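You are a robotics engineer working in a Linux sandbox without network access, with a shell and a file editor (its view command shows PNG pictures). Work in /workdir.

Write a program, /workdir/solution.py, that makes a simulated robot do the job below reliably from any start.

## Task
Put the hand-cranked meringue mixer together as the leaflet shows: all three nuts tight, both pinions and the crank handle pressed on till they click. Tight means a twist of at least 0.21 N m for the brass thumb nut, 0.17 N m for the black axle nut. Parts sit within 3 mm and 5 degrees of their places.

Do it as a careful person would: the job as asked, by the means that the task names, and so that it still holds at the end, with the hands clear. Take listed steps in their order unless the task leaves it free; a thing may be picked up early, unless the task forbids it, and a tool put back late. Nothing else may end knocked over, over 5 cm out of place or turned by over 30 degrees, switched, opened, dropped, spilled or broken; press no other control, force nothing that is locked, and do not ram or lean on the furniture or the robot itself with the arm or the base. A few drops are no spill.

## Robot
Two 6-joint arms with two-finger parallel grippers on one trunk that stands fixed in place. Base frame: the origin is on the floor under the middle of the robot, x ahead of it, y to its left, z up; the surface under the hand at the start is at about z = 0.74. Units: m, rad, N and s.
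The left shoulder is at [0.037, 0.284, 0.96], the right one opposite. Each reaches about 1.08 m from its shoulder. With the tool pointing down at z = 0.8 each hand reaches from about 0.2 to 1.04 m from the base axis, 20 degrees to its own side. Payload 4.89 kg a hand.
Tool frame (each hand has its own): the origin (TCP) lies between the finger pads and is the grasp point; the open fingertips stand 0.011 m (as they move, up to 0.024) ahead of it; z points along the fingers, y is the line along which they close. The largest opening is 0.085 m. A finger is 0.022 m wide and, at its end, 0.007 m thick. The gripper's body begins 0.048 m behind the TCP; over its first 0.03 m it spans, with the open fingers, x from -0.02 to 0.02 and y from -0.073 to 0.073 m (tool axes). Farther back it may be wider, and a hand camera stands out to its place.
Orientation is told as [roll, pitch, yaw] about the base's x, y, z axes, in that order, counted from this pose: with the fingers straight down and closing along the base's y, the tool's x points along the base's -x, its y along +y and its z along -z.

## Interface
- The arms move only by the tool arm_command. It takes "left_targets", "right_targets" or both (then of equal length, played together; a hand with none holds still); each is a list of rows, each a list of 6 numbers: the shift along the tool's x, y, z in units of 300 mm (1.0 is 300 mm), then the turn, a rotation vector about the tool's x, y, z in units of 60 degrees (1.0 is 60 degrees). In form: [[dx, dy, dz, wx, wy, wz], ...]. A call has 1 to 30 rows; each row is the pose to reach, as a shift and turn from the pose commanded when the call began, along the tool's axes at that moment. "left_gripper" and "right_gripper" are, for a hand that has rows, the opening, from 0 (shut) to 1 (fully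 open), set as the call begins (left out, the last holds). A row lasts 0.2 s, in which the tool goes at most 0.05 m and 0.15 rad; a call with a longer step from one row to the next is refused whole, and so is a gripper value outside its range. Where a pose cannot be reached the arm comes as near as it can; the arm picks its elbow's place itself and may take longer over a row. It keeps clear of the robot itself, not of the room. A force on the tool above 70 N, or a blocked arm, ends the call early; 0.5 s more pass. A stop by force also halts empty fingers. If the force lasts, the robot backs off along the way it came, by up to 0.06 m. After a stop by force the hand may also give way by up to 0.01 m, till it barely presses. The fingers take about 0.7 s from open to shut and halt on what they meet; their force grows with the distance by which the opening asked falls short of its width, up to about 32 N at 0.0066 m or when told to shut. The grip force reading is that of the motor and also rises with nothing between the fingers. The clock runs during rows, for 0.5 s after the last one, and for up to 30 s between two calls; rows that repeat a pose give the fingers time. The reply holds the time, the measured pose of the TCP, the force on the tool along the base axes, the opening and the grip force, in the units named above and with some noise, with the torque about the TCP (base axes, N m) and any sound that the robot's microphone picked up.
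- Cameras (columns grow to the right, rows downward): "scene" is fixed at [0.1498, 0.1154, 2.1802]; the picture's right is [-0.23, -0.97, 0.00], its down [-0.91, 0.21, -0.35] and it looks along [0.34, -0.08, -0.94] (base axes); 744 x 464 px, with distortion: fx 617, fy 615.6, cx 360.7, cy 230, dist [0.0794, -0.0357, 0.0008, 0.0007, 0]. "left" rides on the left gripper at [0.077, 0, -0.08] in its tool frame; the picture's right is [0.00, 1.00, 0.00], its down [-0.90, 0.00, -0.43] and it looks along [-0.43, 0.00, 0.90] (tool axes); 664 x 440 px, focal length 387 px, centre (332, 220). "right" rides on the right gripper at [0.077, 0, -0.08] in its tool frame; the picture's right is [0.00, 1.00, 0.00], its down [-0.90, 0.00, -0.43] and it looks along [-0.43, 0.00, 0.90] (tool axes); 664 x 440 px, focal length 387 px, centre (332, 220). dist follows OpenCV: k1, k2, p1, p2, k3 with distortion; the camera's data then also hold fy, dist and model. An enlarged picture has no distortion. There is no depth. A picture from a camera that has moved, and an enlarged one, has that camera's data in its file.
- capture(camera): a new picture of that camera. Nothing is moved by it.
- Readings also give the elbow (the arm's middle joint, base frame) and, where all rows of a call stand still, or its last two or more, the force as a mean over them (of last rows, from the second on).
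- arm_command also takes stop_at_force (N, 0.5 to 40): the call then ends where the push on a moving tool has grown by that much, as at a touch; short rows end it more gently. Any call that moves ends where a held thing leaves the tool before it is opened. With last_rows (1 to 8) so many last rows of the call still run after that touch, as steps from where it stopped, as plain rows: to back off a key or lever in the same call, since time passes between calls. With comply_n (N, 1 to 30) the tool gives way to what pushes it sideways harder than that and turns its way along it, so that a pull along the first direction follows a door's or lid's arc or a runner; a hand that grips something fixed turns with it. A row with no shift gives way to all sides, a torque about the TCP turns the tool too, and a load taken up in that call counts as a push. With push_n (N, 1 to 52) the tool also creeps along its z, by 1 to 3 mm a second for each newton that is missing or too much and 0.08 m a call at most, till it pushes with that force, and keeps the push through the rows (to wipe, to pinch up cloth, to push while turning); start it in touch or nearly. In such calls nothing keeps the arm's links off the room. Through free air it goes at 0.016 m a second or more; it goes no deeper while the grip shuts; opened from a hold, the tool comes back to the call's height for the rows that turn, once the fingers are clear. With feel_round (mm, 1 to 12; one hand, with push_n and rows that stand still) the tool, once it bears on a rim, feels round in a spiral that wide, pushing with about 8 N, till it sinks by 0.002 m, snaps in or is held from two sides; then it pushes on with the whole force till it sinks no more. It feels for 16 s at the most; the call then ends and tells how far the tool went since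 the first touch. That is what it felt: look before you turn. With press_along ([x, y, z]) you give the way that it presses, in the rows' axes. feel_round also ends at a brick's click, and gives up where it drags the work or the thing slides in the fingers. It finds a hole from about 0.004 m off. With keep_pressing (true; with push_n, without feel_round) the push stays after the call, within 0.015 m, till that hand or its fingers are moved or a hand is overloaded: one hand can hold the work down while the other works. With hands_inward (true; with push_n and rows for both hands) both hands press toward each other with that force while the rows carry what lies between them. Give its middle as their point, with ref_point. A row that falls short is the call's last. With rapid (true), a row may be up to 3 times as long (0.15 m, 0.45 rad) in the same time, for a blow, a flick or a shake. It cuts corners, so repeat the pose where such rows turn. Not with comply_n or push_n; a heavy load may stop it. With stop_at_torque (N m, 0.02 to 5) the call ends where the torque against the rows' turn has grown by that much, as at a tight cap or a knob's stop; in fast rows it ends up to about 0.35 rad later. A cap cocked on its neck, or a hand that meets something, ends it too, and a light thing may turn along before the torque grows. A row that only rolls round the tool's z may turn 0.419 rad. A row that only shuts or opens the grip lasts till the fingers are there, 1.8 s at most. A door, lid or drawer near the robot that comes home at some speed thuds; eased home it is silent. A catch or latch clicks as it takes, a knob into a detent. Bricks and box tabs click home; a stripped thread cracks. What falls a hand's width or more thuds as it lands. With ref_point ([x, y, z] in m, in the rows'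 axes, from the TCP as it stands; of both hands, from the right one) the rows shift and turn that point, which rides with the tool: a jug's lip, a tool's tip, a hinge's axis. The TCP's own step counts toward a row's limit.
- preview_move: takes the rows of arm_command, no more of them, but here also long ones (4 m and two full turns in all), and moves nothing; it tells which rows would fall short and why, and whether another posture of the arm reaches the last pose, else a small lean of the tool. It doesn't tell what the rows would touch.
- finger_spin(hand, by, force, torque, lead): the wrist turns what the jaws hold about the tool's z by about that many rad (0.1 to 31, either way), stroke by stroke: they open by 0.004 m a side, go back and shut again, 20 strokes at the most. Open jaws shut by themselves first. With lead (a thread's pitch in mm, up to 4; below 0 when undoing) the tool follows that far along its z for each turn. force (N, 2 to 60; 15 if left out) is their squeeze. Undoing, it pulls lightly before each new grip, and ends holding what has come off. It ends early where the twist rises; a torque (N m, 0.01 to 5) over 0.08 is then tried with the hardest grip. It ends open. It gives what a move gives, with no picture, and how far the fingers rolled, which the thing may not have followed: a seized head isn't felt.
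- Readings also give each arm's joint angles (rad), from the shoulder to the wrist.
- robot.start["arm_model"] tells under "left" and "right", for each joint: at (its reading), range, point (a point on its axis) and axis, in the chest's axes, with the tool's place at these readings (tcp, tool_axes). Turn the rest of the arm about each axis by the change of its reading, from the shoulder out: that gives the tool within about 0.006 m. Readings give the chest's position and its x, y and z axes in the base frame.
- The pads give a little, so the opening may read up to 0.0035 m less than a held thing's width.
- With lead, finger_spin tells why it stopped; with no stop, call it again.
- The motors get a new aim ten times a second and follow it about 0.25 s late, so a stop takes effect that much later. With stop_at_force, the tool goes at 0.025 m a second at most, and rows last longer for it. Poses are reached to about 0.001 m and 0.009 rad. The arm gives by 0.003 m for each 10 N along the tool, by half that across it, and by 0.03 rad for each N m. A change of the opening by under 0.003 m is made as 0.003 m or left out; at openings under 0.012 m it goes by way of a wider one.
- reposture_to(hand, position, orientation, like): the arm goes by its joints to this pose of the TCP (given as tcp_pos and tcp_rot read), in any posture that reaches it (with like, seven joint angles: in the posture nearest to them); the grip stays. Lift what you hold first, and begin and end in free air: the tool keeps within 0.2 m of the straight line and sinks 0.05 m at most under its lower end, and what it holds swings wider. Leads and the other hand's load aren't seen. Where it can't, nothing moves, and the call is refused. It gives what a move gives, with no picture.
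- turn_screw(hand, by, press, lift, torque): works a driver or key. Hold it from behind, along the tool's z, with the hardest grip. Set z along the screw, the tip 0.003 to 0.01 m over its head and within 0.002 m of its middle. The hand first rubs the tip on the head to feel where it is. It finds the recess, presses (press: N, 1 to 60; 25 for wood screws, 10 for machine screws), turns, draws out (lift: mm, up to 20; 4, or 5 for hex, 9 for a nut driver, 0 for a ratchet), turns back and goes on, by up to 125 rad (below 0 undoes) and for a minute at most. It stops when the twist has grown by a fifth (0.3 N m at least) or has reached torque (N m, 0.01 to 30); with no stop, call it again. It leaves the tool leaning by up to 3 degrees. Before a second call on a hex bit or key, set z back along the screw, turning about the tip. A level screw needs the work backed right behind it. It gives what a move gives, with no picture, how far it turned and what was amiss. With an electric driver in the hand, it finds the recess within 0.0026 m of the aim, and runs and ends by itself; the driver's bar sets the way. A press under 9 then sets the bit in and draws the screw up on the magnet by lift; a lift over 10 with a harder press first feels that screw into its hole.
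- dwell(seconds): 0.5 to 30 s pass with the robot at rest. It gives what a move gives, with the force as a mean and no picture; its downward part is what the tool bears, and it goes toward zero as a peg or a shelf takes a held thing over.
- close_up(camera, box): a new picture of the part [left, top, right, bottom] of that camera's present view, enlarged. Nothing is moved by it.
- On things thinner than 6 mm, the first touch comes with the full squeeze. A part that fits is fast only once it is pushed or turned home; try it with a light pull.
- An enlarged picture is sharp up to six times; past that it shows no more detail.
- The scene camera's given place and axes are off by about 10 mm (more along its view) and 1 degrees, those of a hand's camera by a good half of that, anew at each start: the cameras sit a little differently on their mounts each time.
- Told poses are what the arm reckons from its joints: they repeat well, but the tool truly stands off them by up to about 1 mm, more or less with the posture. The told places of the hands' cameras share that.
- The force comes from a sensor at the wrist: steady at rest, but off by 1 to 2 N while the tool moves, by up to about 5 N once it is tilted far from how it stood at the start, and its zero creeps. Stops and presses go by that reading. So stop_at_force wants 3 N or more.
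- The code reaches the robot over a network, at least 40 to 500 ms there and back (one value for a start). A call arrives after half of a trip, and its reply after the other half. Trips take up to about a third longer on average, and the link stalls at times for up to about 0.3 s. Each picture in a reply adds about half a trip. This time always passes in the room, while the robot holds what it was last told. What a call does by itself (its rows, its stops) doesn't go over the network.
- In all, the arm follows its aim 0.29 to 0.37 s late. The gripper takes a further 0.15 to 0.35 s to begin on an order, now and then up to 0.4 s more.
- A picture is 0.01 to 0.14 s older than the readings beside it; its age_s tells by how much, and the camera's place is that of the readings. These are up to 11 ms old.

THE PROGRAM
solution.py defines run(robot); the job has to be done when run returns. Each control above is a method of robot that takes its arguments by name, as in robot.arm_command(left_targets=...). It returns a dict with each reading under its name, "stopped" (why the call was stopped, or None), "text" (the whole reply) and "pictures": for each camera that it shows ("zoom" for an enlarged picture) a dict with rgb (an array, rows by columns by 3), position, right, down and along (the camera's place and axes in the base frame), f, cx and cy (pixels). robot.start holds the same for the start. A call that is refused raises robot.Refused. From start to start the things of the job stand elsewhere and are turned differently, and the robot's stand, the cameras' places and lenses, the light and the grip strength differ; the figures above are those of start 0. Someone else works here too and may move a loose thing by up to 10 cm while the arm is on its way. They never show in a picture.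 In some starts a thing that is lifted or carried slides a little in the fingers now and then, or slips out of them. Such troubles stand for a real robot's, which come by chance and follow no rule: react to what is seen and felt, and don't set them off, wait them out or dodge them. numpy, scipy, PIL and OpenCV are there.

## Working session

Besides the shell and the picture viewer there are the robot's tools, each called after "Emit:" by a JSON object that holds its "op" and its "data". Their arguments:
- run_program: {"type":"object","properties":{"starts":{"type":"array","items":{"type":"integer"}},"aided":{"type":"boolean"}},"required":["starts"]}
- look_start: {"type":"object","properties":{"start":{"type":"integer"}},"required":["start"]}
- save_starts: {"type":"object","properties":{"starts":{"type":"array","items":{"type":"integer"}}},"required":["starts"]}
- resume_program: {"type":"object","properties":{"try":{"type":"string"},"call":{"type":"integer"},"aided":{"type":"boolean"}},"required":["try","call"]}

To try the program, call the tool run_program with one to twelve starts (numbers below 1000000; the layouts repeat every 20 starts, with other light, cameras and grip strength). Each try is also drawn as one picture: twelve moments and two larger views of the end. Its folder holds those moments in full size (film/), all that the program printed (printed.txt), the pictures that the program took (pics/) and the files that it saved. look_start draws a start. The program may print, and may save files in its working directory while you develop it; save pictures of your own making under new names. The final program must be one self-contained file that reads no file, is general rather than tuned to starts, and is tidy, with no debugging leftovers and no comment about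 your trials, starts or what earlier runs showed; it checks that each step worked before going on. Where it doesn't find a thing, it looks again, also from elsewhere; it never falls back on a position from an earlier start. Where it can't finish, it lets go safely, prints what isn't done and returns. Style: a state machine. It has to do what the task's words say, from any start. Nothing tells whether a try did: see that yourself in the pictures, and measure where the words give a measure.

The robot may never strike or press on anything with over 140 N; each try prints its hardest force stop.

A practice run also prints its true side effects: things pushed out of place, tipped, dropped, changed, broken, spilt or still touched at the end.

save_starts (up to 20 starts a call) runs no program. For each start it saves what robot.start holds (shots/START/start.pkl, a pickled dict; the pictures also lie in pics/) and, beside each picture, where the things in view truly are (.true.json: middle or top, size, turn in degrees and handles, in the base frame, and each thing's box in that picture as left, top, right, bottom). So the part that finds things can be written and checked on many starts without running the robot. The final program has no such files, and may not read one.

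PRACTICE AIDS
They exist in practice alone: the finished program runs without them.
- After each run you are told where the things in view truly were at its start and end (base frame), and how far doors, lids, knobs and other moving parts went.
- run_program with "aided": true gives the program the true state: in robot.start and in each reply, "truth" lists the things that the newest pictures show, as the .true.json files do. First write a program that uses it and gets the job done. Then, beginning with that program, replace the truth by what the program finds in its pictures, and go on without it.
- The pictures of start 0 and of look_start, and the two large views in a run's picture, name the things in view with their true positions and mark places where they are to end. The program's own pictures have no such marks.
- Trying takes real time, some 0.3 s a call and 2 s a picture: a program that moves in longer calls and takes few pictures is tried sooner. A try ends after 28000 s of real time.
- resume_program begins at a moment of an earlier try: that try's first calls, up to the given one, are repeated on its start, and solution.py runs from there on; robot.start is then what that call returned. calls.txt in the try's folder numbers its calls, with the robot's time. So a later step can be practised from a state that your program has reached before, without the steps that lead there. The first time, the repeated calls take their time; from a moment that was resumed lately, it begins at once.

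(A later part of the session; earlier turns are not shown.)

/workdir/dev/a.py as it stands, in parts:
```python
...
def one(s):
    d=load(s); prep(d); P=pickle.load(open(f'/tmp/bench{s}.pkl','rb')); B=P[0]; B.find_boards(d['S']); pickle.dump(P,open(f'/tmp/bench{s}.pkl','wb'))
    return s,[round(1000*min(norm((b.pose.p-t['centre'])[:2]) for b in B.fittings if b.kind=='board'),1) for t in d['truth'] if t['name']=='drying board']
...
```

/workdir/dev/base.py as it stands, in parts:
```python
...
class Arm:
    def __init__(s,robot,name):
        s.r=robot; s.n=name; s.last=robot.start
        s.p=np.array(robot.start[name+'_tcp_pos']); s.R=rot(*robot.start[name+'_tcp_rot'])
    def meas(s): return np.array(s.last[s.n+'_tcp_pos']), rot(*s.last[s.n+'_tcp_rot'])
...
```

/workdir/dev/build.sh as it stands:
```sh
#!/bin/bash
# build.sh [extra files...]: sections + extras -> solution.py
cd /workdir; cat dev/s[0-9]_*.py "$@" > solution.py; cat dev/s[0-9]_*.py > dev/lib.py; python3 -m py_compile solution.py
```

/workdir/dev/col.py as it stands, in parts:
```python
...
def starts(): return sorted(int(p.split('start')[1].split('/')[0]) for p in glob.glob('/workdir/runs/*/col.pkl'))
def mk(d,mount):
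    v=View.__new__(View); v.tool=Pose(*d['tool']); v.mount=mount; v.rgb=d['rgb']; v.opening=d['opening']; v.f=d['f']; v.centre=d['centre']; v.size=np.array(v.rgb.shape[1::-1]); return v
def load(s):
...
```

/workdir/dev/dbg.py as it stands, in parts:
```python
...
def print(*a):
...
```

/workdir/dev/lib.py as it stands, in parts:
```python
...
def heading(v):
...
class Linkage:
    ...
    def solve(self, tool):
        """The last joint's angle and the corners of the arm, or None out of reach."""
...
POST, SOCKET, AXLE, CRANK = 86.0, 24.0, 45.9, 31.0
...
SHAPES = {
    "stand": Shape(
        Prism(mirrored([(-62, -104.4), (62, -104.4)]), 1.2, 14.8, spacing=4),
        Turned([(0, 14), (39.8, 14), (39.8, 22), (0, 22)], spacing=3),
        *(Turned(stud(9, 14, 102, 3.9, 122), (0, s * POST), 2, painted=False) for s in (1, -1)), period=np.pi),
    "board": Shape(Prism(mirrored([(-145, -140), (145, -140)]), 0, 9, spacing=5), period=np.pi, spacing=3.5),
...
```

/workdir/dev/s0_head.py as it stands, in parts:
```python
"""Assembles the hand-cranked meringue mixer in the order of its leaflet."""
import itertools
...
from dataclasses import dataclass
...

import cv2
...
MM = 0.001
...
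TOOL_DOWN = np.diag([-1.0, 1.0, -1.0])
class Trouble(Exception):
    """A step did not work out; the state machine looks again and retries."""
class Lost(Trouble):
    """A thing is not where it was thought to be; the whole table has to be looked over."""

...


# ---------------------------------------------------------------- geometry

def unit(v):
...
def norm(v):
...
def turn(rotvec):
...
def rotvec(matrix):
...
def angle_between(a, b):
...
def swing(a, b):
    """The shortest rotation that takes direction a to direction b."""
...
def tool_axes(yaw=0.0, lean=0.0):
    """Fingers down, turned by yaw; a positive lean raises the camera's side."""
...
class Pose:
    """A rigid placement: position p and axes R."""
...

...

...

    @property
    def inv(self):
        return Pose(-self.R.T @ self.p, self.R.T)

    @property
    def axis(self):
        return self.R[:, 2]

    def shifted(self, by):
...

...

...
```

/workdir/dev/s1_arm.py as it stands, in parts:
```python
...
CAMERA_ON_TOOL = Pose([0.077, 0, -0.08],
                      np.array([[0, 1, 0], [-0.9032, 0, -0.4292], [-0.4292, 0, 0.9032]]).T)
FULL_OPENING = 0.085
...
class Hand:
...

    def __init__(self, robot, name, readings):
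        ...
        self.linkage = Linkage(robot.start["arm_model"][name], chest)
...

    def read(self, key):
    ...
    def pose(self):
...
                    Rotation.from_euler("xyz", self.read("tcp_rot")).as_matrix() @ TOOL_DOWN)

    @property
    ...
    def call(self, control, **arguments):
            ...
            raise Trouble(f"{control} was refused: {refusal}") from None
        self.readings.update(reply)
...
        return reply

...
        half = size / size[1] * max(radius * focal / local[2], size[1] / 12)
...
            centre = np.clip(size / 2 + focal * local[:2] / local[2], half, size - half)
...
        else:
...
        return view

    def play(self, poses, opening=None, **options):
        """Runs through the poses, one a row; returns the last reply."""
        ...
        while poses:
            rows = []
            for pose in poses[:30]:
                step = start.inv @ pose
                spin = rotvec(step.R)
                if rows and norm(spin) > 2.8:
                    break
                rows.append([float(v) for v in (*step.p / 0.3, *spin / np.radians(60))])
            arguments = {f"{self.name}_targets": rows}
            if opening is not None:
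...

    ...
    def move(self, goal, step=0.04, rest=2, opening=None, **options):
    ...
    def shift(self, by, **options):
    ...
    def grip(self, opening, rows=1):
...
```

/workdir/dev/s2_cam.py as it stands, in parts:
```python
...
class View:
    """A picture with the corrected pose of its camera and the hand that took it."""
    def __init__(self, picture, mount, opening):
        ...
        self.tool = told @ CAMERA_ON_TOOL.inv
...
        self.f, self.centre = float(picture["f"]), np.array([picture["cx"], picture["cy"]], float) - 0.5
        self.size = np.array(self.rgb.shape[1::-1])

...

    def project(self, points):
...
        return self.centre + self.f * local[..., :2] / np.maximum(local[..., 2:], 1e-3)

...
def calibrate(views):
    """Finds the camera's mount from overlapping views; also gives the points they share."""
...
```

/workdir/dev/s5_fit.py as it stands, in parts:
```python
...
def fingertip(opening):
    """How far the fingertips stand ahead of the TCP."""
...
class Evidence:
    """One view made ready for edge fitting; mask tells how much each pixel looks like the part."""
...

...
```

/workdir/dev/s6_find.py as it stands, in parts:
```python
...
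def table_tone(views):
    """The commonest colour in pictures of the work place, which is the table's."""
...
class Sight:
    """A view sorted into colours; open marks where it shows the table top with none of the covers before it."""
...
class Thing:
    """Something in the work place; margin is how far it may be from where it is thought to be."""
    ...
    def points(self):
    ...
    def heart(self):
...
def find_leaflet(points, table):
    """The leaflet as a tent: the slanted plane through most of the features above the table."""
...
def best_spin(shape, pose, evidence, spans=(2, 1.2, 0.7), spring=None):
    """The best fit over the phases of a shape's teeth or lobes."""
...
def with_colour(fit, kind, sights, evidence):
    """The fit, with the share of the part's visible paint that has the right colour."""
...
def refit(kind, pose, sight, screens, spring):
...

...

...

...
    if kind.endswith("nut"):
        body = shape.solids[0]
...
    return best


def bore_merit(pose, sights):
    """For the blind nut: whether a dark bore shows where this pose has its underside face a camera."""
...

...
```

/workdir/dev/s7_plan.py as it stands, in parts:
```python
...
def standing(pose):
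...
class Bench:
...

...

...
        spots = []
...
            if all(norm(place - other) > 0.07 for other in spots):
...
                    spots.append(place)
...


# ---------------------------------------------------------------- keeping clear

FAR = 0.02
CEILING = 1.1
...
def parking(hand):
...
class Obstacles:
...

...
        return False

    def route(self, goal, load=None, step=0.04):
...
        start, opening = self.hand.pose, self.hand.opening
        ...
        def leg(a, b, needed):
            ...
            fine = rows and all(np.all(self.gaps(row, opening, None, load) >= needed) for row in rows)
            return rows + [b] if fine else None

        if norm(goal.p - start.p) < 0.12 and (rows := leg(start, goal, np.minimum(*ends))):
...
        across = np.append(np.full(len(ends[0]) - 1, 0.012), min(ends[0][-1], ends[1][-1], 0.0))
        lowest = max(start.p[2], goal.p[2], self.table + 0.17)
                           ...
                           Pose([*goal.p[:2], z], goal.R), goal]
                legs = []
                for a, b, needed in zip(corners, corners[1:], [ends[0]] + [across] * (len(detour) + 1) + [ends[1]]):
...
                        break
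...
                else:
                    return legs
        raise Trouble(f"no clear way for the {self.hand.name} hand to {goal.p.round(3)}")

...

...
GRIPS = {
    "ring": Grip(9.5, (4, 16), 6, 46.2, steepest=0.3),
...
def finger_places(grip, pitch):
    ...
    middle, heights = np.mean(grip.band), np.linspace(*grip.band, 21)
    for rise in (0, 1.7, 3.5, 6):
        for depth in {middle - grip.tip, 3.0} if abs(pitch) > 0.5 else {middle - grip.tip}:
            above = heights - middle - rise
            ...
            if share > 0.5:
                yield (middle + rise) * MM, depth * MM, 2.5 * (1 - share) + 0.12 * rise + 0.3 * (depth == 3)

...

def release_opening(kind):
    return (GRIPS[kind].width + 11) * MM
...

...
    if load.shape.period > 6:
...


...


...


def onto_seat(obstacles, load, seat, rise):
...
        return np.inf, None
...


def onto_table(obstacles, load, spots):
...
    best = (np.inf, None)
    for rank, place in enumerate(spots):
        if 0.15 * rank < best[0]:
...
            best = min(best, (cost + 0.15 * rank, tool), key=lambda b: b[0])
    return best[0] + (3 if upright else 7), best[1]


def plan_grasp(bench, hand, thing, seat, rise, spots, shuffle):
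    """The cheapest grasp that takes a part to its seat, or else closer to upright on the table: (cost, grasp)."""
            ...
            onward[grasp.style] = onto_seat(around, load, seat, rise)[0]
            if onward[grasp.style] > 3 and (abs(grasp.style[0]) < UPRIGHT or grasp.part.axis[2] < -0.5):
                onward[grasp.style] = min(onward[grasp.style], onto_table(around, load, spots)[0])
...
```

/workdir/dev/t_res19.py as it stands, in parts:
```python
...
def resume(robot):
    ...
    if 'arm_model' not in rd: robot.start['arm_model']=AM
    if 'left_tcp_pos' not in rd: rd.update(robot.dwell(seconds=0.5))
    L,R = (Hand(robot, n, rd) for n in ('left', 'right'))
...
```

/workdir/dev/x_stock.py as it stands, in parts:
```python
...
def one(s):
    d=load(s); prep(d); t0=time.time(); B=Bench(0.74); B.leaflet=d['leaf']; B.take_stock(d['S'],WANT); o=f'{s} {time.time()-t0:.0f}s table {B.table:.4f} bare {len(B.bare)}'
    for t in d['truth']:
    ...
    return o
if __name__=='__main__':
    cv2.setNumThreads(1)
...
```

```bash
cd /workdir/dev; python3 - <<'E'
p='s0_head.py'; s=open(p).read()
s=s.replace("from dataclasses import dataclass, field\n","from dataclasses import dataclass\nfrom enum import Enum, auto\n")
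open(p,'w').write(s)

p='s1_arm.py'; s=open(p).read()
s=s.replace('''    """One arm with its gripper: readings and straight moves."""
''','''    """One arm with its gripper and camera; load is the part that it holds, posed in the tool's axes."""
''')
s=s.replace('''        self.mount = CAMERA_ON_TOOL

''','''        self.mount, self.bias, self.tone = CAMERA_ON_TOOL, np.zeros(3), None
        self.load, self.snaps = None, 0

''')
s=s.replace('''        return Pose(self.read("tcp_pos"), Rotation.from_euler("xyz", self.read("tcp_rot")).as_matrix() @ TOOL_DOWN)
''','''        """The tool's pose, in the same terms as the places that its camera is told to be at."""
        return Pose(self.read("tcp_pos") + self.bias,
                    Rotation.from_euler("xyz", self.read("tcp_rot")).as_matrix() @ TOOL_DOWN)
''')
s=s.replace('''    @property
    def force(self):
        return self.read("contact_force")

''','''    @property
    def carried(self):
        return self.load and Thing(self.load.kind, self.load.shape, self.pose @ self.load.pose)

''')
s=s.replace('''        self.readings.update(reply)
        return reply
''','''        self.readings.update(reply)
        heard = " ".join(line for line in reply["text"].splitlines() if line.startswith("heard"))
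        self.snaps += "snap" in heard or "click" in heard
        return reply

    def look(self, point=None, radius=1.0):
        """A view of all that the camera sees, or enlarged to a ball round a point."""
        size = np.array(self.robot.start_size)
        local = (self.pose @ self.mount).inv(point if point is not None else self.pose.p)
        half = size / size[1] * max(radius * FOCAL / local[2], size[1] / 12)
        if half[1] < 0.45 * size[1]:
            centre = np.clip(size / 2 + FOCAL * local[:2] / local[2], half, size - half)
            box = [int(v) for v in (*(centre - half), *(centre + half))]
            picture = self.call("close_up", camera=self.name, box=box)["pictures"]["zoom"]
        else:
            picture = self.call("capture", camera=self.name)["pictures"][self.name]
        view = View(picture, self.mount, self.opening)
        self.bias = view.tool.p - self.read("tcp_pos")
        return view
''')
s=s.replace("np.array(self.robot.start_size)","PICTURE_SIZE").replace("        size = PICTURE_SIZE\n","        size, focal = self.picture_size, self.focal\n").replace("FOCAL","focal")
s=s.replace('''        self.load, self.snaps = None, 0
''','''        picture = robot.start["pictures"][name]
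        self.picture_size, self.focal = np.array(picture["rgb"].shape[1::-1]), float(picture["f"])
        self.load, self.snaps = None, 0
''')
open(p,'w').write(s)

p='s2_cam.py'; s=open(p).read()
s=s.replace('''        self.camera = self.tool @ mount
        self.rgb, self.opening = picture["rgb"], opening
''','''        self.mount, self.rgb, self.opening = mount, picture["rgb"], opening
''')
s=s.replace('''    def project(self, points):
        local = (np.asarray(points, float) - self.camera.p) @ self.camera.R
''','''    @property
    def camera(self):
        return self.tool @ self.mount

    def project(self, points):
        local = self.camera.inv(points)
''')
open(p,'w').write(s)
p='col.py'; s=open(p).read()
s=s.replace("v.camera=v.tool@mount","v.mount=mount")
open(p,'w').write(s)

p='s5_fit.py'; s=open(p).read()
old=s[s.index("\n\n\ndef stiffness"):]
s=s.replace(old,'''

def stiffness(shift, tilt, axes=np.eye(3), lever=np.zeros(3)):
    """The information matrix of a pose known to these spreads along the axes, about a point off its origin."""
    change = np.kron(np.eye(2), axes.T)
    change[:3, 3:] = axes.T @ np.cross(np.eye(3), lever).T
    return change.T @ np.diag(1 / np.concatenate([np.ones(3) * shift, np.ones(3) * tilt]) ** 2) @ change
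''')
open(p,'w').write(s)

p='s7_plan.py'; s=open(p).read()
s=s.replace('''        """Rows to the goal: straight if it is near, else up, across and down."""''','''        """The legs to the goal, as lists of rows: straight if it is near, else up, across and down."""''')
s=s.replace('''            return rows
        across =''','''            return [rows]
        across =''')
s=s.replace('''                rows = []
                for a, b, needed in zip(corners, corners[1:], [ends[0]] + [across] * (len(detour) + 1) + [ends[1]]):
                    if not (more := leg(a, b, needed)):
                        break
                    rows += more
                else:
                    return rows
''','''                legs = []
                for a, b, needed in zip(corners, corners[1:], [ends[0]] + [across] * (len(detour) + 1) + [ends[1]]):
                    if not (rows := leg(a, b, needed)):
                        break
                    legs.append(rows)
                else:
                    return legs
''')
open(p,'w').write(s)
E
cat > s8_job.py <<'E'


# ---------------------------------------------------------------- the job

@dataclass(frozen=True)
class Step:
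    """A part's way onto its host (mm): it meets its guide at entry above the seat and stops at rest above it."""
    kind: str
    host: int
    seat: tuple
    entry: float
    rest: float = 0.0
    torque: float = 0.0
    lead: float = 0.0
    pressed: bool = False


# Hosts are counted as the mixer grows: the stand is 0, the first step's part 1.
STAND, BRIDGE, BEATERS, GEAR = 0, 3, (6, 7), 11
STEPS = (
    Step("ring", STAND, (0, 0, 16), 6),
    Step("bowl", STAND, (0, 0, 22), 10),
    Step("bridge", STAND, (0, 0, 102), 20),
    *(Step("thumb nut", STAND, (0, y, 110), 12, 8.2, torque=0.28, lead=1.25) for y in (-POST, POST)),
    *(Step("beater", BRIDGE, (0, y, -67.5), 75.5) for y in (SOCKET, -SOCKET)),
    *(Step("pinion", beater, (0, 0, 85), 13, 1.7, pressed=True) for beater in BEATERS),
    Step("spacer", BRIDGE, (AXLE, 0, 8), 48),
    Step("gear", BRIDGE, (AXLE, 0, 21), 35),
    Step("washer", BRIDGE, (AXLE, 0, 44), 12),
    Step("cap nut", BRIDGE, (AXLE, 0, 47), 9, 6.6, torque=0.24, lead=1.0),
    Step("handle", GEAR, (CRANK, 0, 8), 20, 1.6, pressed=True),
)
TABLE = 0.74
HOVER = 0.045
PATIENCE = 12


def tour(hand, offset):
    """Tool poses from which one camera sees its half of the table and, aslant, the leaflet."""
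    poses = []
    for yaw, lean, distance, target in ((0, -0.7, 0.42, (0.85, 0, 0.14)), (-0.9, -0.3, 0.4, (0.8, 0, 0.04)),
                                        (-1.5, 0, 0.38, (0.74, 0, 0.04)), (0, 0, 0.36, (0.78, 0, 0.04)),
                                        (0.9, -0.3, 0.38, (0.78, -0.03 * hand.side, 0.04)),
                                        (0, -0.35, 0.42, (0.82, 0, 0.06))):
        R = tool_axes(yaw * hand.side, lean)
        line = R @ CAMERA_ON_TOOL.R @ (0, -np.sin(0.1), np.cos(0.1))
        poses.append(Pose(Z * TABLE + target - line * distance - R @ CAMERA_ON_TOOL.p, R))
    for x, y in ((0.76, 0.34), (0.63, 0.18), (0.5, 0.36), (0.37, 0.2)):
        poses.append(Pose((x, y * hand.side, TABLE + 0.3), tool_axes()))
    return [Pose(pose.p + offset[:3], turn(Z * offset[3]) @ pose.R) for pose in poses]


class State(Enum):
    SURVEY = auto()
    FIND = auto()
    PICK = auto()
    CARRY = auto()
    SEAT = auto()
    SET_DOWN = auto()
    CHECK = auto()
    TIGHTEN = auto()
    PRESS = auto()
    ADVANCE = auto()
    RECOVER = auto()
    GIVE_UP = auto()
    PARK = auto()
    END = auto()


class Job:
    """The state machine: each state is the method of its name, and returns the next state."""

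    def __init__(self, robot):
        readings = dict(robot.start)
        self.hands = [Hand(robot, name, readings) for name in ("left", "right")]
        self.hand, self.bench = self.hands[0], Bench(TABLE)
        self.done, self.troubles, self.trouble, self.surveys = 0, 0, None, 0
        self.part, self.grasp = None, None
        self.random = np.random.default_rng(0)

    def run(self):
        state = State.SURVEY
        while state is not State.END:
            try:
                state = getattr(self, state.name.lower())()
            except Trouble as trouble:
                self.trouble, self.troubles = trouble, self.troubles + 1
                state = State.RECOVER if self.troubles <= PATIENCE else State.GIVE_UP

    # ------------------------------------------------------------ what the states share

    @property
    def step(self):
        return STEPS[self.done]

    @property
    def host(self):
        return self.bench.mixer[self.step.host]

    @property
    def placed(self):
        return len(self.bench.mixer) > self.done + 1

    def seat_pose(self, above=0.0):
        """The present step's seat, or a pose so many mm above it."""
        pose = self.host.pose
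        return Pose(pose(np.array(self.step.seat) * MM) + Z * above * MM, standing(pose).R)

    def obstacles(self, without=None):
        return Obstacles(self.hand, [t for t in self.bench.things if t is not without], self.bench.table)

    def use(self, hand):
        """Changes to a hand; the other one gets out of its way."""
        if hand is not self.hand:
            self.travel(parking(self.hand))
            self.hand = hand

    def travel(self, goal, gently=False):
        """Goes round what is known to a pose; gently, it feels its way along the last leg."""
        hand = self.hand
        legs = self.obstacles().route(goal, hand.load, 0.03 if hand.load else 0.04)
        last = legs.pop() + [goal] if gently else []
        reply = hand.play(sum(legs, []) + [goal] * (0 if gently else 1))
        if last and not (reply and reply["stopped"]):
            reply = hand.play(last, stop_at_force=7)
        self.check_load()
        if reply["stopped"]:
            raise Lost(f"the {hand.name} hand was stopped on its way: {reply['stopped']}")
        if norm(hand.pose.p - goal.p) > 0.008:
            raise Trouble(f"the {hand.name} hand did not get to {goal.p.round(3)}")

    def check_load(self):
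        hand = self.hand
        if hand.load and hand.opening < max(0.4 * GRIPS[hand.load.kind].width - 1, 0.7) * MM:
            kind, hand.load = hand.load.kind, None
            raise Lost(f"the {kind} slipped out of the fingers")

    def sight(self, point=None, radius=1.0):
        return Sight(self.hand.look(point, radius), self.hand.tone)

    def screens(self, sights, point, radius, without):
        eyes = [sight.view.camera.p for sight in sights]
        return self.bench.screens(eyes, point, radius, [without]) + [self.hand.carried] * bool(self.hand.load)

    def look_again(self, thing, spring, point=None, radius=None):
        """A new fit of a thing that should be where it is thought to be."""
        point = thing.heart if point is None else point
        radius = radius or thing.shape.paint_reach + 0.008
        sight = self.sight(point, radius)
        return refit(thing.kind, thing.pose, sight, self.screens([sight], point, 1.5 * radius, thing), spring)

    def look_at_load(self):
        """Measures how the part lies in the fingers."""
        hand, part = self.hand, self.hand.carried
        sight = self.sight(part.heart, part.shape.paint_reach + 0.006)
        tool = sight.view.tool
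        fit = fit_in_hand(part.kind, tool @ hand.load.pose, sight)
        if not fit.likely:
            raise Askew(f"cannot make out how the {part.kind} lies in the fingers")
        hand.load.pose = tool.inv @ fit.pose

    def look_at_host(self):
        """Measures where the part's guide is; the stand and the bridge tell where the whole mixer is."""
        host, guide = self.host, self.seat_pose(min(self.step.entry, 20)).p
        kind, pose = host.kind, host.pose
        loose = {"beater": (0.02, 0.02, 0.01), "gear": (0.01, 0.01, 0.2)}.get(kind, (0.002, 0.002, 0.03))
        spring = stiffness((0.003, 0.003, 0.0005), loose, lever=host.heart - pose.p)
        fit = self.look_again(host, spring, guide, max(0.045, 1.4 * SHAPES[self.step.kind].paint_reach))
        if not fit.likely:
            raise Lost(f"the {kind} is not where it was")
        if kind == "stand":
            self.bench.move_mixer(pose, fit.pose)
        elif kind == "bridge":
            self.bench.move_mixer(pose, fit.pose)
        else:
            host.pose = fit.pose

    def sits(self, pose, above, shift=2.5, tilt=0.13):
        """Whether a part at this pose is on its seat, or at most so many mm above it."""
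        shape, seat = SHAPES[self.step.kind], self.seat_pose()
        off = (pose(shape.heart) - seat(shape.heart)) / MM
        turned = self.step.kind == "bridge" and angle_between(pose.R[:, 0], seat.R[:, 0]) > tilt
        return norm(off[:2]) < shift and -shift < off[2] < above + shift and pose.axis[2] > np.cos(tilt) and not turned

    def let_go(self):
        """Opens the fingers and draws them back, clear of the part."""
        hand, part = self.hand, self.hand.carried
        hand.grip(release_opening(part.kind))
        hand.load, self.part = None, Thing(part.kind, part.shape, part.pose, 1 * MM)
        self.bench.loose.append(self.part)
        self.withdraw(self.part)

    def withdraw(self, thing):
        hand = self.hand
        behind = -hand.pose.inv(thing.points)[:, 2].min() if thing.kind != "bridge" else 0.0
        hand.shift(-hand.pose.axis * max(HOVER, behind + fingertip(hand.opening) + 0.012), step=0.012)

    def come_down_on(self, thing, tip, opening):
        """Brings the upright tool down over a part of the mixer till the fingertips are at this point."""
        obstacles = self.obstacles(thing)
        tools = [Pose(tip + Z * fingertip(opening), tool_axes(yaw)) for yaw in np.arange(-4, 5) * np.pi / 8]
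        tool = min(tools, key=lambda t: obstacles.crowding(t, opening) + 3 * yaw_cost(t.R))
        self.hand.grip(opening)
        self.travel(tool.shifted(Z * 0.025), gently=True)
        self.hand.move(tool.shifted(Z * 0.02))
        return tool

    # ------------------------------------------------------------ the states

    def survey(self):
        """Looks the whole table over with both cameras, which the first round also calibrates."""
        carrier = self.hand
        offset = self.random.uniform(-1, 1, 4) * (0.04, 0.06, 0.02, 0.4) * bool(self.surveys)
        self.surveys += 1
        if self.surveys == 1:
            self.hand = self.hands[1]
        views, features = [], []
        for hand in sorted(self.hands, key=lambda h: h is not carrier):
            self.use(hand)
            if not hand.load:
                hand.grip(FULL_OPENING)
            taken = []
            for pose in tour(hand, offset):
                if self.obstacles().can_reach(pose, hand.load):
                    self.travel(pose)
                    taken.append((hand.look(), hand.carried))
            if self.bench.leaflet is None:
                hand.mount, points = calibrate([view for view, _ in taken])
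                hand.tone = table_tone([view for view, _ in taken[-4:]])
                features.append(points)
            views += [(hand, view, load) for view, load in taken]
        if features:
            self.bench.leaflet = find_leaflet(np.concatenate(features), TABLE)
        sights = []
        for hand, view, load in views:
            view.mount = hand.mount
            sights.append(Sight(view, hand.tone, [self.bench.leaflet] + [load] * bool(load)))
        waiting = STEPS[len(self.bench.mixer[1:]) + bool(carrier.load):]
        self.bench.take_stock(sights, [step.kind for step in waiting])
        if carrier.load:
            self.use(carrier)
        return self.resume()

    def resume(self):
        if self.hand.load:
            return State.CARRY
        if not self.placed:
            return State.FIND
        return State.TIGHTEN if self.step.torque else State.PRESS if self.step.pressed else State.ADVANCE

    def find(self):
        """Looks closely at the next part and its neighbours from two sides, and chooses a grasp."""
        bench, kind = self.bench, self.step.kind
        parts = sorted((t for t in bench.loose if t.kind == kind), key=lambda t: (t is not self.part, -t.pose.axis[2]))
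        if not parts:
            raise Lost(f"no {kind} is to be seen")
        part = self.part = parts[-1] if self.troubles % 3 == 2 else parts[0]
        side = part.heart[1] - bench.mixer[STAND].pose.p[1] + 0.06 * self.hand.side
        hands = sorted(self.hands, key=lambda hand: -hand.side * side)
        hand, poses = next(((h, p) for h in hands if (p := lookouts(bench, h, part))), (None, None))
        if hand is None:
            raise Lost(f"there is no place to see the {kind} from")
        self.use(hand)
        hand.grip(FULL_OPENING)
        sights = {thing: [] for thing in (*bench.neighbours(part), part)}
        for pose in poses:
            self.travel(pose)
            for thing in sights:
                sights[thing].append(self.sight(thing.heart, thing.shape.paint_reach + 0.014))
        for thing, pair in sights.items():
            screens = self.screens(pair, thing.heart, thing.shape.paint_reach, thing)
            fit = recognise(thing.kind, thing.pose, pair, screens)
            if fit and fit.sound:
                thing.pose, thing.margin = fit.pose, 0.8 * MM
            elif thing is part:
                bench.refuted.append((kind, part.heart))
                raise Lost(f"the {kind} is not where it was")
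        if GRIPS[kind].reversible and part.pose.axis[2] < 0:
            part.pose = part.pose @ Pose(Z * part.shape.height, turn(X * np.pi))
        if self.sits(part.pose, self.step.rest):
            return self.accept(part.pose)
        return self.choose_grasp(sorted(hands, key=lambda h: h is not hand))

    def choose_grasp(self, hands):
        plans, step = [], self.step
        for hand in hands:
            spots = self.bench.free_spots(hand, self.part)
            cost, grasp = plan_grasp(self.bench, hand, self.part, self.seat_pose(step.rest + 1.5), step.entry * MM, spots,
                                     lambda: self.random.uniform(0, 0.4 * self.troubles))
            plans.append((cost + 1.5 * len(plans), hand, grasp))
            if cost < 3:
                break
        cost, hand, self.grasp = min(plans, key=lambda plan: plan[0])
        if cost == np.inf:
            raise Lost(f"there is no room to grasp the {step.kind}")
        self.use(hand)
        return State.PICK

    def pick(self):
        """Looks once more from just above the part, takes it and lifts it clear."""
        hand, part, grasp = self.hand, self.part, self.grasp
        back = -grasp.tool.axis * HOVER
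        hand.grip(grasp.opening)
        self.travel(grasp.tool.shifted(back), gently=True)
        fit = self.look_again(part, stiffness(0.002, (0.03, 0.03, 0.03), lever=part.heart - part.pose.p))
        moved = fit.pose(part.shape.heart) - part.heart
        if not fit.likely or norm(moved) > 5 * MM:
            raise Trouble(f"the {part.kind} has moved")
        tool = grasp.tool.shifted(moved * (1, 1, 0))
        hand.move(tool.shifted(back * 0.9), rest=1)
        reply = hand.move(tool, step=0.005, stop_at_force=5)
        short = float((tool.p - hand.pose.p) @ tool.axis)
        if short > 3 * MM:
            raise Trouble(f"the fingers met something on their way to the {part.kind}")
        if reply["stopped"]:
            hand.shift(-tool.axis * 0.7 * MM, rest=1)
        held = hand.pose.inv @ tool @ grasp.held
        hand.grip(0)
        if not -5.5 < hand.opening / MM - GRIPS[part.kind].width < 4.5:
            hand.grip(grasp.opening)
            raise Trouble(f"the fingers did not shut on the {part.kind} as they should")
        hand.load = Thing(part.kind, part.shape, Pose(held.p + Y * (grasp.held.p - held.p), held.R))
        self.bench.loose.remove(part)
        hand.shift(Z * (0.05 if part.kind == "beater" else 0.03), step=0.008, rest=3)
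        self.check_load()
        self.look_at_load()
        return State.CARRY

    def carry(self):
        """Brings the part over its seat and lines it up by what the camera shows of both."""
        hand, step = self.hand, self.step
        cost, tool = onto_seat(self.obstacles(), hand.load, self.seat_pose(step.rest + 1.5), step.entry * MM)
        if cost == np.inf:
            return State.SET_DOWN
        self.travel(tool.shifted(Z * (step.entry - step.rest + 11) * MM), gently=True)
        for _ in range(5):
            self.look_at_load()
            self.look_at_host()
            tool = lined_up(hand.pose, hand.load, self.seat_pose(step.entry + 12))
            if norm((tool.p - hand.pose.p)[:2]) < 1.5 * MM and norm(rotvec(tool.R @ hand.pose.R.T)) < 0.025:
                return State.SEAT
            if onto_seat(self.obstacles(), hand.load, self.seat_pose(step.rest + 1.5), step.entry * MM)[0] == np.inf:
                return State.SET_DOWN
            self.travel(tool)
        raise Trouble(f"the {step.kind} does not line up with its seat")

    def seat(self):
        """Lowers the part till it bears, feeling for the way in where it catches, and lets go."""
        hand, step = self.hand, self.step
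        hand.snaps = 0
        hand.move(lined_up(hand.pose, hand.load, self.seat_pose(step.entry + 4)), step=0.004)
        hand.move(lined_up(hand.pose, hand.load, self.seat_pose(step.entry + 3)))
        slack = min(2.5, 0.55 * (step.entry - step.rest))
        for force, feel in ((4, 0), (7, 0), (6, 3), (9, 0), (6, 5)):
            if feel:
                down = [float(v) for v in -Z @ hand.pose.R]
                hand.play([hand.pose] * 2, push_n=9, feel_round=feel, press_along=down)
            height = (hand.carried.pose.p - self.seat_pose(step.rest).p)[2]
            hand.shift(-Z * (height + 3 * MM), step=0.003, stop_at_force=force)
            self.check_load()
            height = (hand.carried.pose.p - self.seat_pose(step.rest).p)[2]
            if height < slack * MM:
                self.let_go()
                return State.CHECK
        raise Trouble(f"the {step.kind} sticks {height / MM:.0f} mm above its seat")

    def set_down(self):
        """Stands the part on a bare place of the table, to take it anew."""
        hand = self.hand
        spots = self.bench.free_spots(hand, hand.load)
        tool = onto_table(self.obstacles(), hand.load, spots)[1]
        if tool is None:
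            raise Trouble(f"there is no room to set the {hand.load.kind} down")
        self.travel(tool.shifted(Z * 0.03), gently=True)
        if not isinstance(self.trouble, Askew):
            self.look_at_load()
        self.trouble = None
        hand.move(resting(hand.pose.R, hand.load, hand.carried.heart, self.bench.table + 0.008), step=0.01)
        hand.shift(-Z * 0.025, step=0.002, stop_at_force=4)
        self.let_go()
        return State.FIND

    def check(self):
        """Looks whether the part has stayed on its seat; in doubt, it is looked at from two sides."""
        part, step = self.part, self.step
        part.pose = Pose(self.seat_pose(step.rest).p, standing(part.pose).R)
        fit = self.look_again(part, stiffness((0.001, 0.001, 0.003), (0.05, 0.05, 0.1), lever=part.heart - part.pose.p))
        return self.accept(fit.pose) if fit.sound and self.sits(fit.pose, step.rest) else State.FIND

    def accept(self, pose):
        """Counts the part as one of the mixer's."""
        part, seat = self.part, self.seat_pose(self.step.rest)
        part.pose, part.margin = Pose(seat.p, seat.R if part.kind == "bridge" else standing(pose).R), 0.5 * MM
        self.bench.loose.remove(part)
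        self.bench.mixer.append(part)
        return self.resume()

    def tighten(self):
        """Spins the nut down till the twist is reached, and looks whether it is down."""
        hand, step, nut = self.hand, self.step, self.bench.mixer[-1]
        opening = release_opening(step.kind)
        tool = self.come_down_on(nut, nut.pose.p + Z * (4 * MM + fingertip(opening - 0.011) - fingertip(opening)), opening)
        if hand.move(tool, step=0.004, stop_at_force=5)["stopped"]:
            raise Lost(f"the fingers met something on their way to the {step.kind}")
        for _ in range(6):
            reply = hand.call("finger_spin", hand=hand.name, by=25, force=15, torque=step.torque, lead=step.lead)
            if reply["stopped"]:
                break
        self.withdraw(nut)
        height = self.measure_height(nut)
        if "torque asked" not in (reply["stopped"] or "") or height > 1.5 * MM:
            raise Trouble(f"the {step.kind} is not tight")
        return State.ADVANCE

    def press(self):
        """Presses the part on with the fingertips, harder and harder till it clicks."""
        hand, part = self.hand, self.bench.mixer[-1]
        if not hand.snaps:
            tool = self.come_down_on(part, part.pose(Z * part.shape.height), 0.011 if part.kind == "pinion" else 0.0)
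            if not hand.move(tool.shifted(-Z * 0.005), step=0.003, stop_at_force=4)["stopped"]:
                hand.shift(-Z * 0.003, step=0.002, stop_at_force=4)
            for force in (12, 20, 28, 36, 44, 52):
                if not hand.snaps:
                    hand.play([hand.pose] * 8, push_n=force)
            hand.shift(Z * 0.012, step=0.004, rest=0)
            hand.grip(0.04)
            self.withdraw(part)
        if self.measure_height(part) > 2 * MM or not hand.snaps:
            raise Trouble(f"the {part.kind} has not clicked on")
        return State.ADVANCE

    def measure_height(self, part):
        """How far the part that was placed last is above its seat; if it has gone, it counts as loose again."""
        self.look_at_host()
        part.pose = Pose(self.seat_pose().p, part.pose.R)
        fit = self.look_again(part, stiffness((0.0004, 0.0004, 0.005), (0.02, 0.02, 0.3)))
        if not fit.likely:
            self.bench.loose.append(self.bench.mixer.pop())
            raise Trouble(f"the {part.kind} is not to be seen on its seat")
        part.pose = Pose([*part.pose.p[:2], max(fit.pose.p[2], part.pose.p[2])], standing(fit.pose).R)
        return part.pose.p[2] - self.seat_pose().p[2]

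    def advance(self):
        self.done, self.troubles, self.part = self.done + 1, 0, None
        return State.FIND if self.done < len(STEPS) else State.PARK

    def recover(self):
        """Backs out into free air and takes the step up again."""
        print(f"Trying again: {self.trouble}.")
        self.back_out()
        if isinstance(self.trouble, Lost) or not self.bench.mixer:
            return State.SURVEY
        if self.hand.load and (isinstance(self.trouble, Askew) or self.troubles % 3 == 0):
            return State.SET_DOWN
        return self.resume()

    def back_out(self):
        hand = self.hand
        if not hand.load and hand.pose.p[2] < self.bench.table + 0.25:
            hand.shift(-hand.pose.axis * HOVER, step=0.01, rest=0)
        top = max([t.points[:, 2].max() for t in self.bench.mixer], default=self.bench.table)
        lowest = hand.carried.points[:, 2].min() if hand.load else hand.pose.p[2] - 0.03
        if lowest < top + 0.02:
            hand.shift(Z * (top + 0.02 - lowest), step=0.01)

    def give_up(self):
        """Sets down what is held and tells what is left."""
        print(f"Giving up: {self.trouble}.")
        print("Not done: " + ", ".join(step.kind for step in STEPS[self.done:]) + ".")
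        for action in (self.back_out, self.set_down):
            if self.hand.load or action == self.back_out:
                with suppress(Trouble):
                    action()
        return State.PARK

    def park(self):
        for self.hand in sorted(self.hands, key=lambda hand: hand is not self.hand):
            with suppress(Trouble):
                self.travel(parking(self.hand))
        if self.done == len(STEPS):
            print("The mixer is assembled.")
        return State.END


def run(robot):
    Job(robot).run()
E
python3 - <<'E'
p='/workdir/dev/s0_head.py'; s=open(p).read()
s=s.replace("import itertools\n","import itertools\nfrom contextlib import suppress\n")
s=s.replace('''# ---------------------------------------------------------------- geometry''','''class Askew(Trouble):
    """The part in the fingers lies in an unknown way; it has to be set down and taken anew."""


# ---------------------------------------------------------------- geometry''')
open(p,'w').write(s)

p='/workdir/dev/s6_find.py'; s=open(p).read()
s=s.replace('''def bore_merit(pose, sights):''','''def fit_in_hand(kind, pose, sight):
    """The pose of a part between the pads, where it may have slid or swivelled."""
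    shape, tool, evidence = SHAPES[kind], sight.view.tool, [Evidence(sight.view)]
    pads, closing = tool(Z * (fingertip(sight.view.opening) - 0.008)), tool.R[:, 1]

    def fitted(start):
        axes = np.column_stack([unit(np.cross(closing, start.axis)), closing, start.axis])
        spin = 0.03 if kind == "bridge" else 0.2
        spring = stiffness((0.003, 0.0015, 0.003), (0.04, 0.12, spin), axes, pads - start.p)
        return with_colour(best_spin(shape, start, evidence, (3, 2, 1.2, 0.7), spring), kind, [sight], evidence)

    best = fitted(pose)
    if best.support < 0.7:
        for swivel, drop in itertools.product((0, -0.2, 0.2, -0.45, 0.45), (0, 0.005)):
            R = turn(closing * swivel)
            best = max(best, fitted(Pose(pads + R @ (pose.p - pads) - Z * drop, R @ pose.R)), key=lambda fit: fit.merit)
    if kind.endswith("nut"):
        body = shape.solids[0]
        flipped = fitted(best.pose @ Pose(Z * (body.low + body.high), turn(X * np.pi)))
        best = flipped if flipped.support > best.support + 0.08 else best
    return best


def bore_merit(pose, sights):''')
open(p,'w').write(s)

p='/workdir/dev/s7_plan.py'; s=open(p).read()
old=s[s.index("    def free_spots(self"):s.index("\n\n# ---------------------------------------------------------------- keeping clear")]
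s=s.replace(old,'''    def neighbours(self, part):
        """Small loose parts close to this one that have only been seen from afar."""
        return [t for t in self.loose if t is not part and t.margin > 1 * MM and t.shape.paint_reach < 0.03
                and norm(part.points - t.heart).min() < t.shape.paint_reach + 0.03]

    def free_spots(self, hand, part):
        """Bare places on the table with room for the part, those in front of the hand first."""
        others = np.concatenate([t.points[::7, :2] for t in self.things if t is not part])
        spots = []
        for place in sorted(self.bare[:, :2], key=lambda p: norm(p - (0.42, 0.16 * hand.side))):
            if all(norm(place - other) > 0.07 for other in spots):
                if norm(others - place).min() > part.shape.paint_reach + 0.04:
                    spots.append(place)
        return [np.append(place, self.table) for place in spots[:5]]
''')
s=s.replace('''    def route(self, goal, load=None, step=0.04):''','''    def can_reach(self, goal, load):
        with suppress(Trouble):
            return self.gaps(goal, self.hand.opening, None, load).min() > 0.012 and bool(self.route(goal, load))
        return False

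    def route(self, goal, load=None, step=0.04):''')
old=s[s.index("def tool_turns(held"):s.index("def plan_grasp(")]
s=s.replace(old,'''def lined_up(tool, load, seat):
    """The tool pose nearest to this one that has the held part on its seat."""
    if load.shape.period > 6:
        return seat @ load.pose.inv
    R = swing(tool.R @ load.pose.axis, seat.axis) @ tool.R
    return Pose(seat.p - R @ load.pose.p, R)


def resting(R, load, place, height):
    """The tool pose nearest to these axes that has the part upright over a place, or on its side if it is head down."""
    axis = R @ load.pose.axis
    R = swing(axis, Z if abs(pitch_of(load.pose)) < UPRIGHT else unit(axis * (1, 1, 0))) @ R
    part = Pose(R=R) @ load.pose
    return Pose(np.append(place[:2] - part(load.shape.heart)[:2], height - part(load.shape.corners)[:, 2].min()), R)


def tool_turns(lean):
    return [tool_axes(yaw, lean) for yaw in np.arange(-8, 8) * np.pi / 8]


def onto_seat(obstacles, load, seat, rise):
    """The best tool pose that has the held part on its seat: (cost, pose)."""
    pitch = pitch_of(load.pose)
    if abs(pitch) > GRIPS[load.kind].steepest:
        return np.inf, None
    turns = tool_turns(pitch)[:1 if load.shape.period > 6 else None]
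    return best_setting(obstacles, load.kind, [lined_up(Pose(R=R), load, seat) for R in turns], rise)


def onto_table(obstacles, load, spots):
    """The best tool pose that has the held part resting on the table: (cost, pose)."""
    pitch = pitch_of(load.pose)
    upright = abs(pitch) < UPRIGHT
    best = (np.inf, None)
    for rank, place in enumerate(spots):
        if 0.15 * rank < best[0]:
            turns = tool_turns(pitch if upright else pitch - np.sign(pitch) * np.pi / 2)
            cost, tool = best_setting(obstacles, load.kind, [resting(R, load, place, place[2]) for R in turns], 0.04)
            best = min(best, (cost + 0.15 * rank, tool), key=lambda b: b[0])
    return best[0] + (3 if upright else 7), best[1]


''')
s=s.replace("(abs(grasp.style[0]) < 1.35 or","(abs(grasp.style[0]) < UPRIGHT or")
s=s.replace('''GRIPS = {''','''UPRIGHT = 1.35
GRIPS = {''')
open(p,'w').write(s)
E
./build.sh
cat > x_plan.py <<'E'
from col import *
import time, lib
from multiprocessing import Pool
class Fake:
    class Refused(Exception): pass
def one(s):
    B,model,rd,mounts=pickle.load(open(f'/tmp/bench{s}.pkl','rb'))
    for t in B.things:
        if t.kind in SHAPES: t.shape=SHAPES[t.kind]
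    r=Fake(); r.start=dict(rd,arm_model=model,pictures={h:dict(rgb=np.zeros((440,664,3)),f=387) for h in mounts})
    J=Job(r); J.bench=B; out=f'{s}:'
    def put(h,p,o=None):
        J.hand.readings[h.name+'_tcp_pos']=p.p; J.hand.readings[h.name+'_tcp_rot']=Rotation.from_matrix(p.R@TOOL_DOWN).as_euler('xyz')
        if o is not None: J.hand.readings[h.name+'_opening']=o
    def go(goal,tag):
        try: J.obstacles().route(goal,J.hand.load); e=''
        except Trouble: e=f' NOROUTE({tag})'
        put(J.hand,goal); return e
    J.use=lambda h:(put(J.hand,parking(J.hand)) if h is not J.hand else 0,setattr(J,'hand',h))
    for h in J.hands: h.mount=mounts[h.name]; put(h,parking(h),0.085)
    for t in B.loose:
        if t.shape.paint_reach<.03: t.margin=0.8*MM
    T0=time.time()
    for J.done,step in enumerate(STEPS):
        part=J.part=sorted((t for t in B.loose if t.kind==step.kind),key=lambda t:-t.pose.axis[2])[0]; part.margin=.8*MM
        if GRIPS[part.kind].reversible and part.pose.axis[2]<0: part.pose=part.pose@Pose(Z*part.shape.height,turn(X*np.pi))
        o=''; t0=time.time()
        for rep in range(4):
            side=part.heart[1]-B.mixer[0].pose.p[1]+0.06*J.hand.side; hands=sorted(J.hands,key=lambda h:-h.side*side)
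            hand,poses=next(((h,p) for h in hands if (p:=lookouts(B,h,part))),(None,None))
            if hand is None: o+=' NOLOOK'; hand=hands[0]; poses=[]
            J.use(hand); put(hand,hand.pose,0.085)
            for p in poses: o+=go(p,'look')
            try: J.choose_grasp(sorted(hands,key=lambda h:h is not hand))
            except Trouble: o+=f' NOGRASP tilt {np.degrees(np.arccos(part.pose.axis[2])):.0f}'; break
            g=J.grasp; h=J.hand; put(h,h.pose,g.opening); o+=go(g.tool.shifted(-g.tool.axis*HOVER),'hover')
            gap=J.obstacles(part).gaps(g.tool,g.opening,GRIPS[part.kind].width*MM).min()
            if abs(g.style[0])>.01 or gap<.001 or h is not hand: o+=f" {h.name[0]} pitch {np.degrees(g.style[0]):.0f} lean {np.degrees(angle_between(g.tool.axis,-Z)):.0f} gap {gap*1000:.1f}"
            h.load=Thing(part.kind,part.shape,g.held); B.loose.remove(part); put(h,g.tool.shifted(Z*(0.05 if part.kind=='beater' else .03)),GRIPS[part.kind].width*MM)
            cost,tool=onto_seat(J.obstacles(),h.load,J.seat_pose(step.rest+1.5),step.entry*MM)
            if cost<np.inf:
                o+=go(tool.shifted(Z*(step.entry-step.rest+11)*MM),'seat'); put(h,tool.shifted(Z*0.06)); h.load=None; B.loose.append(part); break
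            tool=onto_table(J.obstacles(),h.load,B.free_spots(h,h.load))[1]
            if tool is None: o+=' NOTABLE'; h.load=None; B.loose.append(part); break
            o+=' ->table'+go(tool.shifted(Z*.03),'table'); part.pose=tool@h.load.pose; h.load=None; B.loose.append(part); put(h,tool.shifted(-tool.axis*.05))
        J.resume=lambda:0; J.accept(J.seat_pose()); part.pose=J.seat_pose()
        if time.time()-t0>25: o+=f' {time.time()-t0:.0f}s'
        if o: out+=f' | {step.kind}{o}'
    return out+f' [{time.time()-T0:.0f}s]'
if __name__=='__main__':
    cv2.setNumThreads(1)
    for o in Pool(2).imap(one,[int(a) for a in sys.argv[1:]] or starts()): print(o,flush=True)
E
timeout 560 python3 x_plan.py 30 20
```

```text
30: | cap nut r pitch 63 lean 4 gap 4.1 ->table 57s | handle r pitch 36 lean 45 gap 7.7 [101s]
20: | cap nut NOGRASP tilt 179 | handle r pitch 63 lean 20 gap 4.8 [78s]
```

```bash
cd /workdir/dev; python3 - <<'E'
p='s7_plan.py'; s=open(p).read()
s=s.replace('''    for rise in (0, 1.7, 3.5, 6):
''','''    for rise in np.array([0, 1.7, 3.5, 6]) * (1 if abs(pitch) < 1.8 else -1):
''')
s=s.replace("2.5 * (1 - share) + 0.12 * rise +","2.5 * (1 - share) + 0.12 * abs(rise) +")
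open(p,'w').write(s)
E
./build.sh; (python3 x_plan.py > /tmp/plan.txt 2>&1 &); sleep 570; cat /tmp/plan.txt
```

```text
20: | cap nut r pitch -117 lean 62 gap 2.7 ->table r pitch -36 lean 54 gap 1.3 ->table 89s | handle r pitch 63 lean 20 gap 4.8 [142s]
21: | thumb nut r pitch 18 lean 29 gap 3.6 | cap nut r pitch 18 lean 1 gap 5.1 | handle r pitch 63 lean 22 gap 5.0 [38s]
22: | beater r pitch 63 lean 26 gap 12.1 | cap nut r pitch -18 lean 14 gap 2.6 | handle r pitch 63 lean 19 gap 4.1 NOROUTE(seat) [53s]
23: | cap nut NOROUTE(hover) NOROUTE(seat) | handle r pitch 63 lean 20 gap 5.5 [46s]
24: | pinion 27s | pinion 31s | handle r pitch -63 lean 20 gap 6.4 [94s]
25: | thumb nut r pitch 27 lean 25 gap 3.5 | spacer r pitch 36 lean 34 gap 0.8 87s | handle r pitch -63 lean 20 gap 4.6 [135s]
26: | handle r pitch 63 lean 19 gap 5.0 [52s]
27: | thumb nut r pitch 45 lean 0 gap 3.1 ->table 67s | pinion 38s | pinion r pitch 9 lean 2 gap 2.0 31s | spacer r pitch 27 lean 26 gap 0.8 93s | handle r pitch 72 lean 14 gap 4.8 ->table [263s]
29: | beater r pitch 63 lean 26 gap 11.1 | pinion r pitch 18 lean 25 gap 2.7 | cap nut r pitch 27 lean 14 gap 3.0 | handle r pitch 63 lean 19 gap 6.1 [65s]
30: | cap nut r pitch 63 lean 4 gap 4.1 ->table 54s | handle r pitch 36 lean 45 gap 7.7 [97s]
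```

```bash
cd /workdir/dev; tail -n +11 /tmp/plan.txt; cat > a.py <<'E'
import x_plan
from x_plan import *
import lib
orig=lib.Obstacles.route
def route(self,goal,load=None,step=0.04):
    try: return orig(self,goal,load,step)
    except Trouble:
        h=self.hand; st=h.pose
        def d(p):
            s=h.linkage.solve(p); return f"p {p.p.round(3)} axis {p.axis.round(2)} yaw {np.degrees(heading(np.cross(p.R[:,1],Z))):.0f} roll {None if s is None else round(s[0],2)} gaps {(self.gaps(p,h.opening,None,load)*1000).round(0)[[-2,-1]]} min {self.gaps(p,h.opening,None,load).min()*1000:.1f}"
        print('FAIL',h.name,'limit',h.linkage.roll_limit); print(' start',d(st)); print(' goal ',d(goal))
        for z in (0.92,1.0,1.08):
            c=[st,Pose([*st.p[:2],z],st.R),Pose([*goal.p[:2],z],goal.R),goal]
            print('  z',z,[None if (r:=h.line(a,b)) is None else (np.min([self.gaps(q,h.opening,None,load) for q in r],0)*1000).round(0)[[-2,-1]].tolist()+[round(1000*min(self.gaps(q,h.opening,None,load)[:-2].min() for q in r))] for a,b in zip(c,c[1:])])
        raise
lib.Obstacles.route=route
for s in (22,23): print(one(s))
E
python3 a.py
```

```text
32: | thumb nut r pitch 9 lean 5 gap 1.6 | spacer r pitch 63 lean 29 gap 0.6 NOROUTE(seat) 96s | cap nut r pitch 27 lean 7 gap 0.9 | handle r pitch 63 lean 21 gap 0.9 [167s]
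33: | thumb nut r pitch 9 lean 1 gap 2.5 | pinion NOGRASP tilt 75 31s | cap nut r pitch 27 lean 6 gap 1.2 | handle r pitch 63 lean 20 gap 3.0 [87s]
34: | handle r pitch 63 lean 8 gap 5.0 [51s]
35: | pinion NOGRASP tilt 3 80s | pinion NOGRASP tilt 87 75s | cap nut r pitch 27 lean 17 gap 2.2 28s | handle r pitch 63 lean 22 gap 4.5 [218s]
36: | thumb nut r pitch 0 lean 9 gap 0.9 | beater r pitch 63 lean 21 gap 15.6 | cap nut r pitch 27 lean 8 gap 0.8 | handle r pitch 72 lean 10 gap 7.0 ->table [73s]
37: | pinion NOGRASP tilt 84 63s | cap nut r pitch 18 lean 6 gap 0.5 | handle r pitch 63 lean 17 gap 6.4 [111s]
FAIL right limit 3.05433
 start p [ 0.858 -0.523  0.809] axis [-0.28 -0.16 -0.95] yaw -150 roll 2.42 gaps [20. 20.] min 19.0
 goal  p [ 0.744 -0.133  0.958] axis [-0.63  0.63 -0.45] yaw -45 roll 0.43 gaps [20. 20.] min 3.6
  z 0.92 [[20.0, 20.0, 19], [20.0, 20.0, -12], [20.0, 20.0, 4]]
  z 1.0 [None, None, None]
  z 1.08 [None, None, None]
22: | beater r pitch 63 lean 26 gap 12.1 | cap nut r pitch -18 lean 14 gap 2.6 | handle r pitch 63 lean 19 gap 4.1 NOROUTE(seat) [42s]
FAIL right limit 3.05433
 start p [ 0.743 -0.478  0.921] axis [ 0.  0. -1.] yaw 48 roll -1.12 gaps [20. 20.] min 17.5
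 goal  p [ 0.812 -0.435  0.807] axis [-0.57 -0.03 -0.82] yaw 3 roll -0.17 gaps [20. 20.] min 17.5
  z 0.92 [[20.0, 20.0, 18], None, None]
  z 1.0 [[20.0, 20.0, 18], None, None]
  z 1.08 [[20.0, 20.0, 18], None, None]
FAIL right limit 3.05433
 start p [ 0.786 -0.437  0.8  ] axis [-0.57 -0.03 -0.82] yaw 3 roll -0.18 gaps [20. 20.] min 17.5
 goal  p [ 0.612 -0.022  0.94 ] axis [-0.  0. -1.] yaw 0 roll 0.43 gaps [20. 20.] min 12.0
  z 0.92 [[20.0, 20.0, 18], [20.0, 20.0, -8], [20.0, 20.0, 12]]
  z 1.0 [None, None, [20.0, 20.0, 12]]
  z 1.08 [None, None, [20.0, 20.0, 12]]
23: | cap nut NOROUTE(hover) NOROUTE(seat) | handle r pitch 63 lean 20 gap 5.5 [37s]
```

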